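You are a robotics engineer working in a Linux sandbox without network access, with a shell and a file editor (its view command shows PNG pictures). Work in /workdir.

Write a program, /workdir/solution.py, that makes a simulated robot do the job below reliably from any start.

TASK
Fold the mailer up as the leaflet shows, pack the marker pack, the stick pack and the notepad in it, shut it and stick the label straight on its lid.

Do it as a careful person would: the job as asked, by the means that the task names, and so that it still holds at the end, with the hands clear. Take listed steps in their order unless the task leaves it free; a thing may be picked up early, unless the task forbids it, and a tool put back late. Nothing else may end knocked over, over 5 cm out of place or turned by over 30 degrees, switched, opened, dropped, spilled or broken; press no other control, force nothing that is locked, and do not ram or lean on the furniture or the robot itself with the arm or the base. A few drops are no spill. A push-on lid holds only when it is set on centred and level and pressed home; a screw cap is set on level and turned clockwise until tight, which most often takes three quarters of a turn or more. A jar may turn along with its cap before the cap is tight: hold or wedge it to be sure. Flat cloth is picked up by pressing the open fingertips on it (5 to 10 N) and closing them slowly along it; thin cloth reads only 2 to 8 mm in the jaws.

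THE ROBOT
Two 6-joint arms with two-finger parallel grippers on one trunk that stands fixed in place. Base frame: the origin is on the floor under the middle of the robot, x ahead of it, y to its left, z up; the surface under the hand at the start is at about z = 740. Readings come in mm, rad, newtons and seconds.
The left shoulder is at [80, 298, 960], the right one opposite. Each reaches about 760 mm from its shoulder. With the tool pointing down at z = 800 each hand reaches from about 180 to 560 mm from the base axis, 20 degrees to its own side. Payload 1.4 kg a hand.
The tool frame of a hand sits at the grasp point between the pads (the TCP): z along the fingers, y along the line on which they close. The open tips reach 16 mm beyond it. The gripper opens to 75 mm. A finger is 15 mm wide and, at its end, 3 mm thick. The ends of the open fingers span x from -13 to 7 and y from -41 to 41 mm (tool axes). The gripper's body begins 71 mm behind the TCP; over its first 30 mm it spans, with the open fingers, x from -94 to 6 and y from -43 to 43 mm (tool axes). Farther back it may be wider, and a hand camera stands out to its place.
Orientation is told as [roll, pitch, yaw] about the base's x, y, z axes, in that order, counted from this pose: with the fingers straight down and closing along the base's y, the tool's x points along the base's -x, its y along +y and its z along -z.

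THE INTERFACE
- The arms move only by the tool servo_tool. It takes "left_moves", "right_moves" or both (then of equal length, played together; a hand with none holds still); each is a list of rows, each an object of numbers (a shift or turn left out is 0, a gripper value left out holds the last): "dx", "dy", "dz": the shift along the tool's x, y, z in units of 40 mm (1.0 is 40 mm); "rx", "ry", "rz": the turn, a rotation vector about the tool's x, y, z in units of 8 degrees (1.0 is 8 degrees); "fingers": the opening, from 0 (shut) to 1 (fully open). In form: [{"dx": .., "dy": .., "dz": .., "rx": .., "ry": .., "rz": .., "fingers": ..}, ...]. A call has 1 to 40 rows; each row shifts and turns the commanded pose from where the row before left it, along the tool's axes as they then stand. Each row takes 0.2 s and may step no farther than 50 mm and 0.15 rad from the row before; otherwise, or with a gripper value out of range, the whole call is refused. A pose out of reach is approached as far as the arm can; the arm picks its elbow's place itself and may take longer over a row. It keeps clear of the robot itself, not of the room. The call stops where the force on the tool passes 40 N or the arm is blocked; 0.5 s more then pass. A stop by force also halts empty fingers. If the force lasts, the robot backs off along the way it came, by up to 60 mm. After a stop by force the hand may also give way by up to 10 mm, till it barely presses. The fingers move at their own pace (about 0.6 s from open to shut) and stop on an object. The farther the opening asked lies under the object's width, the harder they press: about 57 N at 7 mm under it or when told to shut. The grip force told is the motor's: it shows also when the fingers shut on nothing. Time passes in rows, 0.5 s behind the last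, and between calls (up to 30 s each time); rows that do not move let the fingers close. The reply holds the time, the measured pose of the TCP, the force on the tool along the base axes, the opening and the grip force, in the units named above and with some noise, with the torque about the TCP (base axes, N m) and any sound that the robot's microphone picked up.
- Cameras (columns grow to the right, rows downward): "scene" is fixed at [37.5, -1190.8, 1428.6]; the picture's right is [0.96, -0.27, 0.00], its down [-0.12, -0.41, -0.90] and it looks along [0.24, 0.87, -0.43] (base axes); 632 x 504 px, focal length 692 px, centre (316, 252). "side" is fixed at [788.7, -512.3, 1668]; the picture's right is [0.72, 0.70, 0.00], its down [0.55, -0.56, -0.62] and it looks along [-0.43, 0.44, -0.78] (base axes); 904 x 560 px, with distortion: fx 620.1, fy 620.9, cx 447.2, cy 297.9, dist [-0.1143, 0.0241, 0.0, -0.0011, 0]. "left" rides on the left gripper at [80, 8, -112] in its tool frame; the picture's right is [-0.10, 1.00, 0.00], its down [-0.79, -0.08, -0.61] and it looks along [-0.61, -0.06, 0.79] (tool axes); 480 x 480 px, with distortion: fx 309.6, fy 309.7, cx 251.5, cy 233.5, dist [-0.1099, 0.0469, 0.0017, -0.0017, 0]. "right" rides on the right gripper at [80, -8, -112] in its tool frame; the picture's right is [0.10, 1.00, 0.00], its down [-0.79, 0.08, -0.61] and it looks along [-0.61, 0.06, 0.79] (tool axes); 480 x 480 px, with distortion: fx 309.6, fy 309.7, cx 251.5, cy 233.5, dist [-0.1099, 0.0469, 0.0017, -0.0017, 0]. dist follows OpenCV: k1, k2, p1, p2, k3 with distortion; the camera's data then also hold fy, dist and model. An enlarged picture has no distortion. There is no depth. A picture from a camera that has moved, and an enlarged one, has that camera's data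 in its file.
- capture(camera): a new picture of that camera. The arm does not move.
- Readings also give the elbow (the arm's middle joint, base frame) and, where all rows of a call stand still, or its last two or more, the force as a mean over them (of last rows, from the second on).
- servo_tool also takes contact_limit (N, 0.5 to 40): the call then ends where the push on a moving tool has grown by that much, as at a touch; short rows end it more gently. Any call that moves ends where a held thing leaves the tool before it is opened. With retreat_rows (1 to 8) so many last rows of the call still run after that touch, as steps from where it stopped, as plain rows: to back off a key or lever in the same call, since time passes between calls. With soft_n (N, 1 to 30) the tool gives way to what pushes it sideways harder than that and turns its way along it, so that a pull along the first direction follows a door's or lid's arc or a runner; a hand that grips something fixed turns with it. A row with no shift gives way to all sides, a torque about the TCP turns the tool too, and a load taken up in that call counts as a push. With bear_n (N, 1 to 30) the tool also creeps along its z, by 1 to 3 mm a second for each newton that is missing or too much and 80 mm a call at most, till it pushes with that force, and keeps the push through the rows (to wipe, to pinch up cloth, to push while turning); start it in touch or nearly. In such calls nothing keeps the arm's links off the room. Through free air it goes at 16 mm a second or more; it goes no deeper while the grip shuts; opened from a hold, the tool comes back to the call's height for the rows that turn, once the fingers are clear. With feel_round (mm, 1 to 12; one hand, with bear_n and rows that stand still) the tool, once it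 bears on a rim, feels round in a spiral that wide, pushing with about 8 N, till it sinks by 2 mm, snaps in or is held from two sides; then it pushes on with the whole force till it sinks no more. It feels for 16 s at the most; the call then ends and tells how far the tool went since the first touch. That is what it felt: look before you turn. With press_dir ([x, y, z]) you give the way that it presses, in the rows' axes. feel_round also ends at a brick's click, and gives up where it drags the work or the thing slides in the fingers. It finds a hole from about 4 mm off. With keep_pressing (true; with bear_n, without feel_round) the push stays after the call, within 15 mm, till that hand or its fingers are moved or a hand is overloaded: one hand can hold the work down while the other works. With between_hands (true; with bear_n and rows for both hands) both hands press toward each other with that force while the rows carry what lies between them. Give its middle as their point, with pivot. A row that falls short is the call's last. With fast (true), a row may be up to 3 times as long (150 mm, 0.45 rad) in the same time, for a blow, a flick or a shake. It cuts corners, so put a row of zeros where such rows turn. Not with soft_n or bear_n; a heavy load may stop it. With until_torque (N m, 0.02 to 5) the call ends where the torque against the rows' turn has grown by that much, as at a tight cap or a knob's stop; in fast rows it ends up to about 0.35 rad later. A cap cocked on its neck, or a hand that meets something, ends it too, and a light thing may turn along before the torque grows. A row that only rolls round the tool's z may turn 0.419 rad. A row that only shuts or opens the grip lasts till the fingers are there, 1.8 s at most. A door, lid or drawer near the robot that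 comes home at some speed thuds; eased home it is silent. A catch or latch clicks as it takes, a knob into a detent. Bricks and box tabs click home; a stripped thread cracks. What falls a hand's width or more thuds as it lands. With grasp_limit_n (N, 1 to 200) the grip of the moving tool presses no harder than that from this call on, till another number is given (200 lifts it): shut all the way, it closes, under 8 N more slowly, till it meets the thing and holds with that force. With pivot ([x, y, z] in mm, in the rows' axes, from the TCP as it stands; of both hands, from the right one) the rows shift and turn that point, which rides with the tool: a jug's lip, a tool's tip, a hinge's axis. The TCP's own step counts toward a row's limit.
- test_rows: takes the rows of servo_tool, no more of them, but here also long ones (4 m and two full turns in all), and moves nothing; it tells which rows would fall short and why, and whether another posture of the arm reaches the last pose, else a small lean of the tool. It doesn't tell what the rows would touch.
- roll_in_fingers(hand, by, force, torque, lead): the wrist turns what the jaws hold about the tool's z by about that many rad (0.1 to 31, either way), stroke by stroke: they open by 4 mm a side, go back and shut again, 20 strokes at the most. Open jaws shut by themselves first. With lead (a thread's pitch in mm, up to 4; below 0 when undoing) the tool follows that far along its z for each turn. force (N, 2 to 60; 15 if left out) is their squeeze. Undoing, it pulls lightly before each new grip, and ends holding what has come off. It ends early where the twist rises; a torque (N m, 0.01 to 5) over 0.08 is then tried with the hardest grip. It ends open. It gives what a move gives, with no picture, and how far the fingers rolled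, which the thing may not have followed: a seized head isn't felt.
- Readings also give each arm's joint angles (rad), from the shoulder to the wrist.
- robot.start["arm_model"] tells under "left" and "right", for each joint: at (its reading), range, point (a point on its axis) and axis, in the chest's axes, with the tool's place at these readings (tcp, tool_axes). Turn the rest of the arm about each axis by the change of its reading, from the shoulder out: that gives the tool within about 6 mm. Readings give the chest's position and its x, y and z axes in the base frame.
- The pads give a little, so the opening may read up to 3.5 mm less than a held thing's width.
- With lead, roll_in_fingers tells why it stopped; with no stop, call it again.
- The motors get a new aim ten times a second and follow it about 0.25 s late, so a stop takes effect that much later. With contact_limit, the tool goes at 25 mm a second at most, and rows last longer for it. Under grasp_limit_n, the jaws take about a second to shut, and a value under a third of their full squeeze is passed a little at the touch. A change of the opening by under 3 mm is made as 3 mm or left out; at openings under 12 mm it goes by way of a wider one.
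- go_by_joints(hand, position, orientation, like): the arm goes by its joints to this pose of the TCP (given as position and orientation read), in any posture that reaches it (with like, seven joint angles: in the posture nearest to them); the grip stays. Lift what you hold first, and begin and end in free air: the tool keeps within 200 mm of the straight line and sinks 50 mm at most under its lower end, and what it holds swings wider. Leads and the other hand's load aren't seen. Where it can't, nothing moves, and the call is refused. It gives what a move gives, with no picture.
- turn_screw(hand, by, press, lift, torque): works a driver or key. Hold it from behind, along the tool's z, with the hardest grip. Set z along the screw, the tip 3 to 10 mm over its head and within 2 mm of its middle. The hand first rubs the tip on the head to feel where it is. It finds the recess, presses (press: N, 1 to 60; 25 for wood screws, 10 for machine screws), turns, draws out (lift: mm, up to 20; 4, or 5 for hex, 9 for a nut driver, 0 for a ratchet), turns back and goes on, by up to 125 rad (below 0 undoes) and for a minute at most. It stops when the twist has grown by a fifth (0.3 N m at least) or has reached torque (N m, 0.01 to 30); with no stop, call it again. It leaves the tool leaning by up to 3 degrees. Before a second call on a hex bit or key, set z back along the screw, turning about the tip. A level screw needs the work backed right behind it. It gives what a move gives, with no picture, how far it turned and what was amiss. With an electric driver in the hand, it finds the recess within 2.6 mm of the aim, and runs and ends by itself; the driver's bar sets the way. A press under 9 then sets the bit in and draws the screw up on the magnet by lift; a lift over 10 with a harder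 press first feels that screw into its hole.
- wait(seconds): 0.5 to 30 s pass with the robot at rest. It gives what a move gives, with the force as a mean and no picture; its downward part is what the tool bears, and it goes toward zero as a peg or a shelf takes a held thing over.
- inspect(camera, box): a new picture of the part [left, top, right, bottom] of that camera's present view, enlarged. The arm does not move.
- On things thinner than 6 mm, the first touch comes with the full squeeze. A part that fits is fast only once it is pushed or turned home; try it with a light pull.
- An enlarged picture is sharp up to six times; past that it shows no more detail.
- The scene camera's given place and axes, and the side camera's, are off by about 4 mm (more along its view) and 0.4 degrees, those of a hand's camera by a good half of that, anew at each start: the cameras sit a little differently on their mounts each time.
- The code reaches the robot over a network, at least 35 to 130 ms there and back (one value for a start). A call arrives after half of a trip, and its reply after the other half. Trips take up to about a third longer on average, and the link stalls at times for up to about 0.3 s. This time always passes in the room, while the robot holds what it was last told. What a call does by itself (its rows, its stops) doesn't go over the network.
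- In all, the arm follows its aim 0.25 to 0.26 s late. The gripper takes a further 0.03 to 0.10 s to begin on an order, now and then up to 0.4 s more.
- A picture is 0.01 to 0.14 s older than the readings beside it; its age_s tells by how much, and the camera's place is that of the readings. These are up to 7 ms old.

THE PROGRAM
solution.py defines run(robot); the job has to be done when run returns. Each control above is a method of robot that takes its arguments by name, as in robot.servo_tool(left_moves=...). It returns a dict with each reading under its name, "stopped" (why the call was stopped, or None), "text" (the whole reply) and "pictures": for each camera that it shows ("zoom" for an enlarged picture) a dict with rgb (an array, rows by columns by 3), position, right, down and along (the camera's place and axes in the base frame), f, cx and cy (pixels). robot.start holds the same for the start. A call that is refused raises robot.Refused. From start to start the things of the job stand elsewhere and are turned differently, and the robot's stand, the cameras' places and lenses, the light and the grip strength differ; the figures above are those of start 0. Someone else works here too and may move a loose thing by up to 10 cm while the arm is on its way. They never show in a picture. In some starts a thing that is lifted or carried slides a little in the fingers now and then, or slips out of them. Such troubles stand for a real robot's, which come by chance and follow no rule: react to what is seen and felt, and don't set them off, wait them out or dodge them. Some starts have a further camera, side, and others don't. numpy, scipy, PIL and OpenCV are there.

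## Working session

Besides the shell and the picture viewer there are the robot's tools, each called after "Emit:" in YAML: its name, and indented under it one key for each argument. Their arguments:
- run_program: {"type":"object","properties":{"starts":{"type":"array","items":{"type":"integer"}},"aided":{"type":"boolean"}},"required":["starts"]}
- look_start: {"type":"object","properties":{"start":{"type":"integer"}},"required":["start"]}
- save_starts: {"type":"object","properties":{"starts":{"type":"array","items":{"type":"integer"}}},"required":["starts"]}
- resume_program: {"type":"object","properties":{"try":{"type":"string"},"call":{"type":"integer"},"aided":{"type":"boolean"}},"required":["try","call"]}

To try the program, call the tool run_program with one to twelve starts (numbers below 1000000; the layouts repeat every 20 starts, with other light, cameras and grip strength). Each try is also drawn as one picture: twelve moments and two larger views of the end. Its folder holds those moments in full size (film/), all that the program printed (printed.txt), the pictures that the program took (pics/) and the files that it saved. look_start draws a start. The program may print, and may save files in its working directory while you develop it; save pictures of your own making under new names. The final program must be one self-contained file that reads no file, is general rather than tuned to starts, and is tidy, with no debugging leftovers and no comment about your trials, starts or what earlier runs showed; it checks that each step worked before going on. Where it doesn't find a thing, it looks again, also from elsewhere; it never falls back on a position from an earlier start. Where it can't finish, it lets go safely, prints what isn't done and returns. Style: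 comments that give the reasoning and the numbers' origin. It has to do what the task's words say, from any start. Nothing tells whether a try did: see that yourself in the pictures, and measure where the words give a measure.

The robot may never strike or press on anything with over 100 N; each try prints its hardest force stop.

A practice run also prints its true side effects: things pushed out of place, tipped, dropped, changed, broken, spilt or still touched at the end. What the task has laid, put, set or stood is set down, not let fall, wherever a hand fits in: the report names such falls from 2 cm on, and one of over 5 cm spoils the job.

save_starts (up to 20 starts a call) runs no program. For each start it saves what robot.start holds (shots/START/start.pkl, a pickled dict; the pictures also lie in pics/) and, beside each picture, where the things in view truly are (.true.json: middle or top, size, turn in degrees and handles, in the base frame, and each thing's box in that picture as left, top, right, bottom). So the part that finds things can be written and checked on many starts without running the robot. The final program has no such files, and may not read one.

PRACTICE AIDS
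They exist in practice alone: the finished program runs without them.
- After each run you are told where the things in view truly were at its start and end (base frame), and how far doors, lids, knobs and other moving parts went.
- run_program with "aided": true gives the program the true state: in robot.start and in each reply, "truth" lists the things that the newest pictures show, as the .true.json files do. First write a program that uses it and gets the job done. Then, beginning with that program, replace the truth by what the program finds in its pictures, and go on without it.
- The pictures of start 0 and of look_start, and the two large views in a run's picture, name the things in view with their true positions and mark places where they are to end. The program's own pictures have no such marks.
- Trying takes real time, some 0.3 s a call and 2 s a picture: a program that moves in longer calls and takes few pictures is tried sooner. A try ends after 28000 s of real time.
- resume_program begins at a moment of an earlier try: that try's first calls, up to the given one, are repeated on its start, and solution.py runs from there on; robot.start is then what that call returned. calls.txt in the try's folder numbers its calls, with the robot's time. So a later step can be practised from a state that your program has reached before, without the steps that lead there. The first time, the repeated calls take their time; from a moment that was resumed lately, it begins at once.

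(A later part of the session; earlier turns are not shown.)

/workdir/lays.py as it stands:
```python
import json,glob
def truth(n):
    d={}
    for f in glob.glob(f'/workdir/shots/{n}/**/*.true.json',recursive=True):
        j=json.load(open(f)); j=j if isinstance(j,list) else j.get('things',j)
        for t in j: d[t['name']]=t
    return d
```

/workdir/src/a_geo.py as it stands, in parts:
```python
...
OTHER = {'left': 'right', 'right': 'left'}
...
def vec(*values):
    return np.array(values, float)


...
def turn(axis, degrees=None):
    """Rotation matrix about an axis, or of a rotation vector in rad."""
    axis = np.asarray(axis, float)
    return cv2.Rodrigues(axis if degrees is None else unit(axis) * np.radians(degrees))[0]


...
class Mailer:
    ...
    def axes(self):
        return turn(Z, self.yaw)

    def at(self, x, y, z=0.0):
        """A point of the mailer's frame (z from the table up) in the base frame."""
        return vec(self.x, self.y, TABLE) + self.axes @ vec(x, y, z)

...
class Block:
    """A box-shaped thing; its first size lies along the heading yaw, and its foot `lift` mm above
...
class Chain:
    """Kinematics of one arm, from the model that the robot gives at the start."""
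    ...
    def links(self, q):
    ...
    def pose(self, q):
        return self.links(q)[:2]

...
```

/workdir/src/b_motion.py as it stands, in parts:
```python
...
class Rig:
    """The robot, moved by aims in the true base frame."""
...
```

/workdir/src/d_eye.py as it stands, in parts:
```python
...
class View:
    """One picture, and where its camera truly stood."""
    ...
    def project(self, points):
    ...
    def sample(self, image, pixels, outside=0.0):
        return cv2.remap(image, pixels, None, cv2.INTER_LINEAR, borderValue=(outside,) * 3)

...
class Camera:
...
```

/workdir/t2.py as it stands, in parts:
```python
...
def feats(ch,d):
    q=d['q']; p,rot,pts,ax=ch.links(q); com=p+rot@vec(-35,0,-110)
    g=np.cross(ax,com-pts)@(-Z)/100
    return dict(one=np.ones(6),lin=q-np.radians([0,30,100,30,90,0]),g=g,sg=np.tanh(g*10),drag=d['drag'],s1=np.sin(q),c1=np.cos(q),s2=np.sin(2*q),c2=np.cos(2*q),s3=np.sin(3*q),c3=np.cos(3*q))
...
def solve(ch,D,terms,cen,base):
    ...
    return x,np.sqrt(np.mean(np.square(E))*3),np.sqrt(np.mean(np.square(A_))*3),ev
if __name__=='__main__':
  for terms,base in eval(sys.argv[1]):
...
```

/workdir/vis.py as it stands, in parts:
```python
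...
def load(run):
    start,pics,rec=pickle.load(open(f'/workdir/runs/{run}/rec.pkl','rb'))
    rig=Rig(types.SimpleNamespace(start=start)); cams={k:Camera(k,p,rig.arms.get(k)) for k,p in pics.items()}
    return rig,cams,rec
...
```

```bash
cd /workdir && cat > t3.py <<'E'
from vis import *
import t2
out=t2.out
def fk(ch,q,T,Rr):
    rot,shift=np.eye(3),np.zeros(3)
    for k,(point,axis,angle) in enumerate(zip(ch.points,ch.axes,q-ch.zero)):
        if k in T: shift=shift+rot@T[k]
        if k in Rr: own=turn(np.radians(Rr[k])); rot,shift=rot@own,shift+rot@(point-own@point)
        own=turn(axis*angle); rot,shift=rot@own,shift+rot@(point-own@point)
    return rot@ch.tcp+shift,rot@ch.tool
def run(ts,rs,show=False):
    line='';xs=[]
    for name,(start,cen,res) in out.items():
        for side in OTHER:
            ch=Chain(start,side); D=[d for d in res if d['side']==side and d['n']>40 and d['n']>.7*d['nn']]
            sig=np.r_[.5,.7,.5,3,2,2.5, 2,2,2.5,.15,.15,.15, .4,.4,.3, np.repeat([v for v in ts.values()],3), np.repeat([v for v in rs.values()],3)]
            Fs=[t2.feats(ch,d) for d in D]
            def err(x,d,F):
                dq=x[:6]+F['drag']*vec(-.09,-.05,0,-.07,-.14,-.15)+F['g']*vec(0,.07,.05,.1,0,0)+F['sg']*vec(0,0,0,.1,0,0)
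                T={k:x[15+3*i:18+3*i] for i,k in enumerate(ts)}; n=15+3*len(ts); Rr={k:x[n+3*i:n+3+3*i] for i,k in enumerate(rs)}
                p,rot=fk(ch,d['q']+np.radians(dq),T,Rr); e=x[6:12]
                eye=p+rot@d['seat'][0]; ax=rot@d['seat'][1]; eye=eye+ax@e[:3]; ax=ax@turn(np.radians(e[3:]))
                Rb=turn(Z*np.radians(x[14])); c=vec(*cen,740); eye=c+Rb@(eye-c)+[x[12],x[13],0]; ax=Rb@ax
                return np.r_[eye-d['eye'],cv2.Rodrigues(ax@d['ax'].T)[0].ravel()]
            def W(d):
                p,rot,pts,ax=ch.links(d['q']); Jq=np.r_[np.cross(ax,d['eye']-pts).T,ax.T]
                C=np.linalg.inv(d['H']+1e-6*np.eye(6))+Jq@np.diag(np.radians([.05,.05,.05,.15,.15,.15])**2)@Jq.T
                return np.linalg.cholesky(np.linalg.inv(C)).T
            Ws=[W(d) for d in D]; x=np.zeros(len(sig))
            for it in range(3):
                r=[w@err(x,d,F) for w,d,F in zip(Ws,D,Fs)]
                J=[np.array([w@err(x+1e-4*sig*e,d,F)-r0 for e in np.eye(len(x))]).T/1e-4 for w,d,F,r0 in zip(Ws,D,Fs,r)]
                A=np.vstack(J); N=A.T@A+np.eye(len(x)); x=x-sig*np.linalg.solve(N,A.T@np.concatenate(r)+x/sig)
            r=[w@err(x,d,F) for w,d,F in zip(Ws,D,Fs)]; Ci=np.linalg.inv(N); E=[]
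            for w,d,j,r0 in zip(Ws,D,J,r):
                loo=np.linalg.solve(w,np.linalg.solve(np.eye(6)-j@Ci@j.T,r0)); tcp=ch.pose(d['q'])[0]
                if d['n']>110: E.append(loo[:3]+np.cross(loo[3:],tcp-d['eye']))
            ev=-.5*(np.sum(np.square(r))+np.sum((x/sig)**2)+np.linalg.slogdet(N)[1]); line+='| %.1f %5.0f '%(np.sqrt(np.mean(np.square(E))*3),ev); xs.append((x,ev))
    print(line,'sum %.0f'%sum(e for _,e in xs),ts,rs)
    if show:
        for x,_ in xs: print(x[:6],x[6:9],x[15:])
if __name__=='__main__':
    for a in eval(sys.argv[1]): run(*a)
E
python3 t3.py "[({k:12},{0:.6}) for k in range(6)]+[({0:12,k:8},{0:.6}) for k in range(1,6)]+[({0:12},{0:.6,k:.5}) for k in range(1,6)]+[({0:12},{})]"
```

```text
| 1.6   -90 | 2.6  -171 | 1.6   -93 | 1.1   -82 | 1.4   -94 | 2.1  -114  sum -645 {0: 12} {0: 0.6}
| 2.0  -117 | 3.6  -363 | 4.5  -471 | 1.2   -91 | 1.5  -116 | 2.1  -117  sum -1274 {1: 12} {0: 0.6}
| 1.7  -132 | 3.8  -657 | 4.2  -632 | 1.4  -108 | 2.0  -189 | 2.1  -132  sum -1851 {2: 12} {0: 0.6}
| 2.0  -120 | 3.6  -399 | 4.3  -522 | 1.2   -89 | 1.6  -126 | 2.1  -128  sum -1383 {3: 12} {0: 0.6}
| 1.9  -127 | 4.1  -511 | 4.5  -551 | 1.4  -102 | 2.0  -166 | 2.2  -130  sum -1587 {4: 12} {0: 0.6}
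| 1.9  -125 | 4.2  -500 | 4.4  -566 | 1.4  -101 | 2.0  -163 | 2.2  -130  sum -1585 {5: 12} {0: 0.6}
| 1.6   -95 | 2.6  -170 | 1.5   -95 | 1.1   -85 | 1.3   -95 | 2.1  -114  sum -654 {0: 12, 1: 8} {0: 0.6}
| 1.5   -96 | 2.6  -174 | 1.5   -96 | 1.1   -87 | 1.4   -99 | 2.0  -115  sum -668 {0: 12, 2: 8} {0: 0.6}
| 1.6   -96 | 2.5  -167 | 1.5   -95 | 1.1   -86 | 1.3   -97 | 2.1  -116  sum -657 {0: 12, 3: 8} {0: 0.6}
| 1.7   -96 | 2.6  -175 | 1.5   -97 | 1.1   -88 | 1.4  -101 | 2.1  -114  sum -670 {0: 12, 4: 8} {0: 0.6}
| 1.6   -95 | 2.6  -177 | 1.5   -98 | 1.1   -87 | 1.4  -100 | 2.1  -116  sum -672 {0: 12, 5: 8} {0: 0.6}
| 1.6   -90 | 2.5  -166 | 1.5   -92 | 1.0   -82 | 1.4   -96 | 2.0  -114  sum -639 {0: 12} {0: 0.6, 1: 0.5}
| 1.6   -93 | 2.6  -175 | 1.6   -96 | 1.1   -85 | 1.4   -95 | 2.1  -115  sum -659 {0: 12} {0: 0.6, 2: 0.5}
| 1.6   -92 | 2.5  -170 | 1.6   -96 | 1.1   -85 | 1.4   -97 | 2.1  -117  sum -658 {0: 12} {0: 0.6, 3: 0.5}
| 1.6   -91 | 2.6  -172 | 1.5   -94 | 1.1   -83 | 1.4   -96 | 2.1  -115  sum -652 {0: 12} {0: 0.6, 4: 0.5}
| 1.6   -91 | 2.6  -171 | 1.5   -93 | 1.1   -83 | 1.4   -96 | 2.1  -115  sum -649 {0: 12} {0: 0.6, 5: 0.5}
| 2.0  -137 | 3.0  -229 | 2.5  -176 | 2.0  -171 | 2.2  -158 | 2.5  -159  sum -1029 {0: 12} {}
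```

```bash
cd /workdir
cat > t1.py <<'E'
from vis import *
from lays import truth
import glob
tiles=[]
for n in sorted(int(p.split('/')[1]) for p in glob.glob('shots/*/start.pkl')):
    s=pickle.load(open(f'shots/{n}/start.pkl','rb')); T={**truth(n%20),**truth(n)}; rig=Rig(types.SimpleNamespace(start=s)); row=[]
    for name in ('marker pack','stick pack','notepad','label'):
        t=T[name]; b=Block(*t['centre'][:2],t['yaw'],t['size'])
        for c in ('left' if name!='label' else 'right','scene','side'):
            v=View(s['pictures'][c],Camera(c,s['pictures'][c],rig.arms.get(c)),np.zeros((0,4)))
            g=np.stack(np.meshgrid(np.linspace(-85,85,52),np.linspace(-65,65,40)),-1); P=b.at(0,0,t['foot_top_z'][1]-740)+g@b.axes[:,:2].T
            row.append(v.sample(v.rgb,v.project(P))[:,:,::-1].astype(np.uint8))
    tiles.append(np.hstack(row))
im=np.hstack([np.vstack(tiles[:20]),np.vstack(tiles[20:])]); cv2.imwrite('v/a.png',cv2.resize(im,None,fx=1.5,fy=1.5))
E
python3 t1.py
```

```text
(no output)
```

View /workdir/v/a.png

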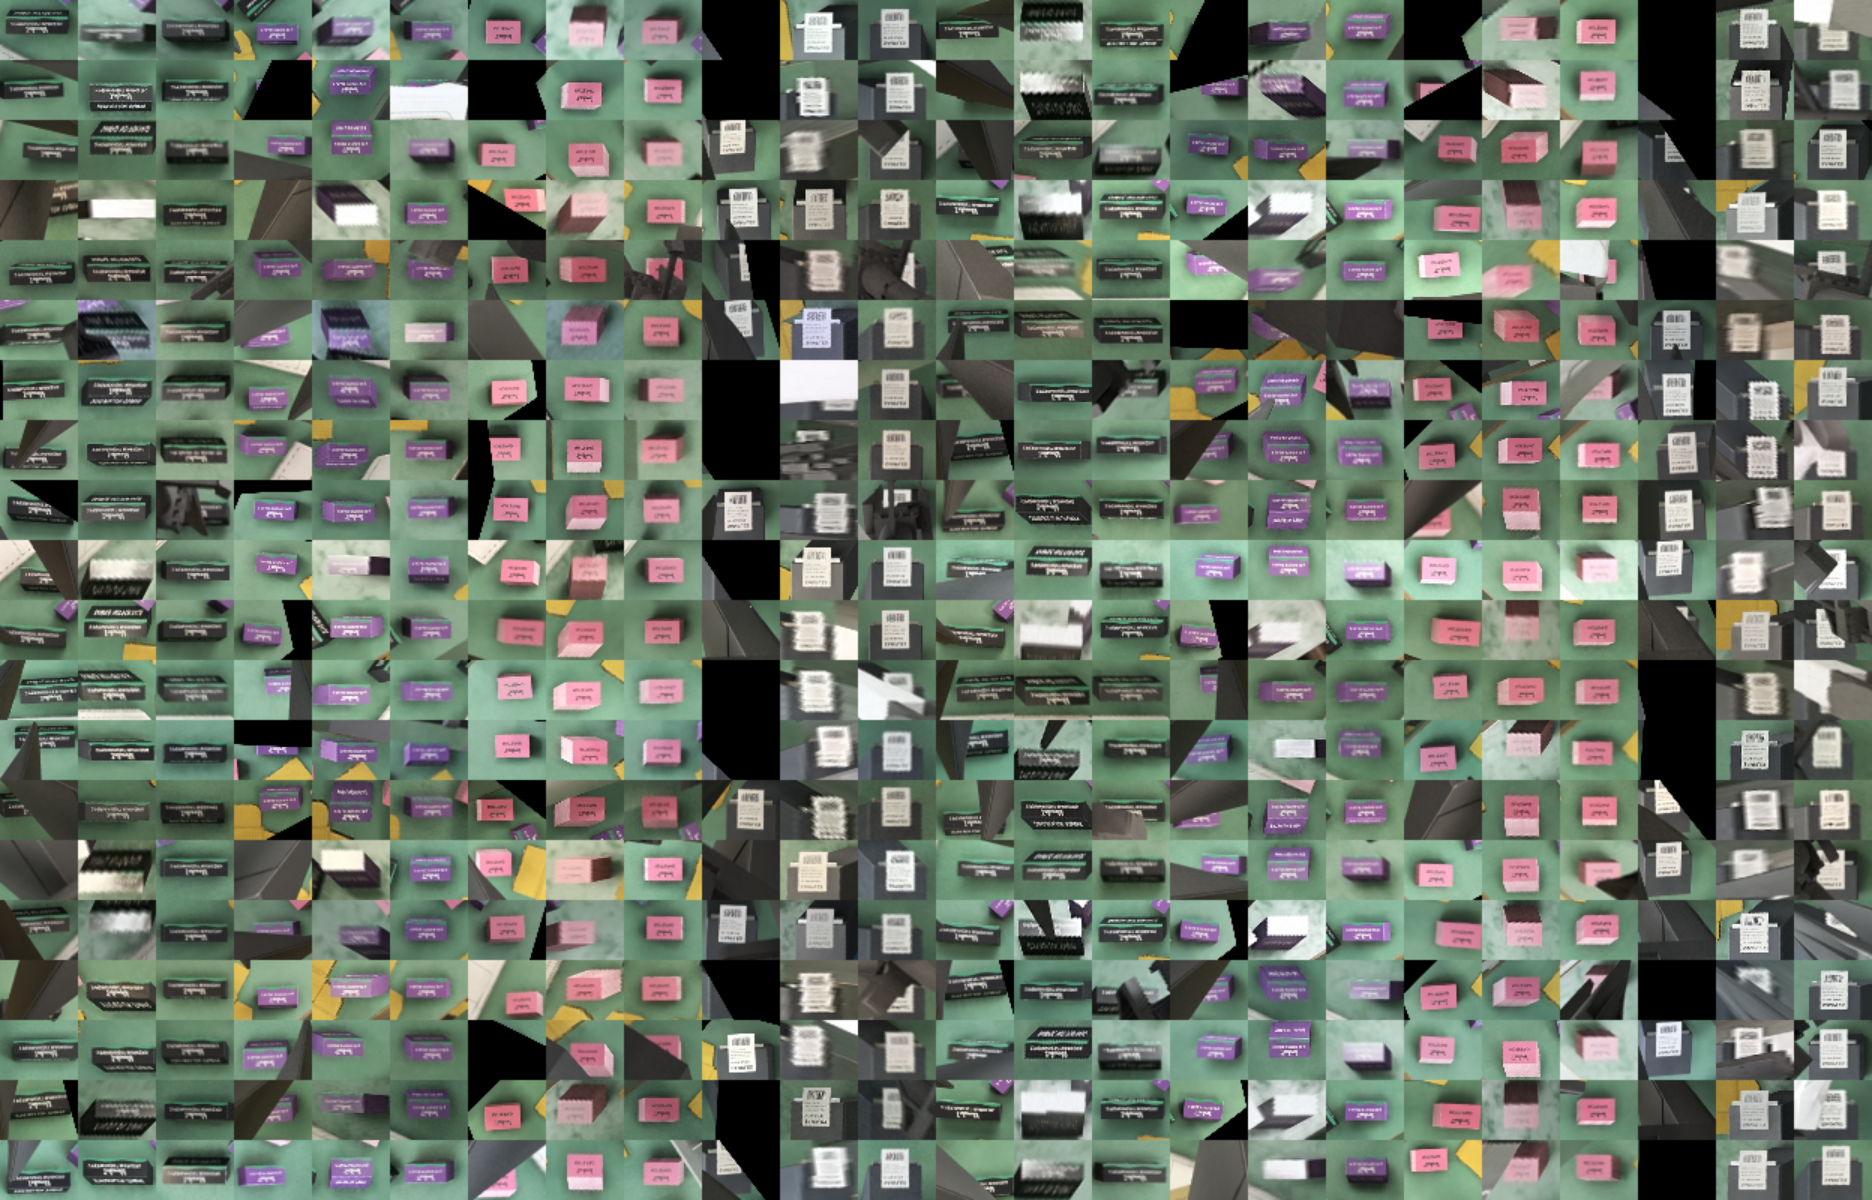

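```bash
cd /workdir; ls; wc -l src/*
```

```text
__pycache__
c1.py
c2.py
cal.pkl
calib0.py
dump.py
exp.py
k1.py
last.sh
lay.py
lays.py
log.txt
mk.sh
mkx.sh
off.py
pics
rect.py
runs
sheet.py
shots
solution.py
src
start0
t1.py
t2.py
t3.py
v
vis.py
  267 src/a_geo.py
  204 src/b_motion.py
   88 src/c_room.py
  203 src/d_eye.py
   72 src/dev.py
   33 src/dev2.py
   13 src/dev3.py
  198 src/e_fold.py
  118 src/f_steps.py
  163 src/g_lid.py
   60 src/x_arm.py
   20 src/x_base.py
   24 src/x_kin.py
 1463 total
```

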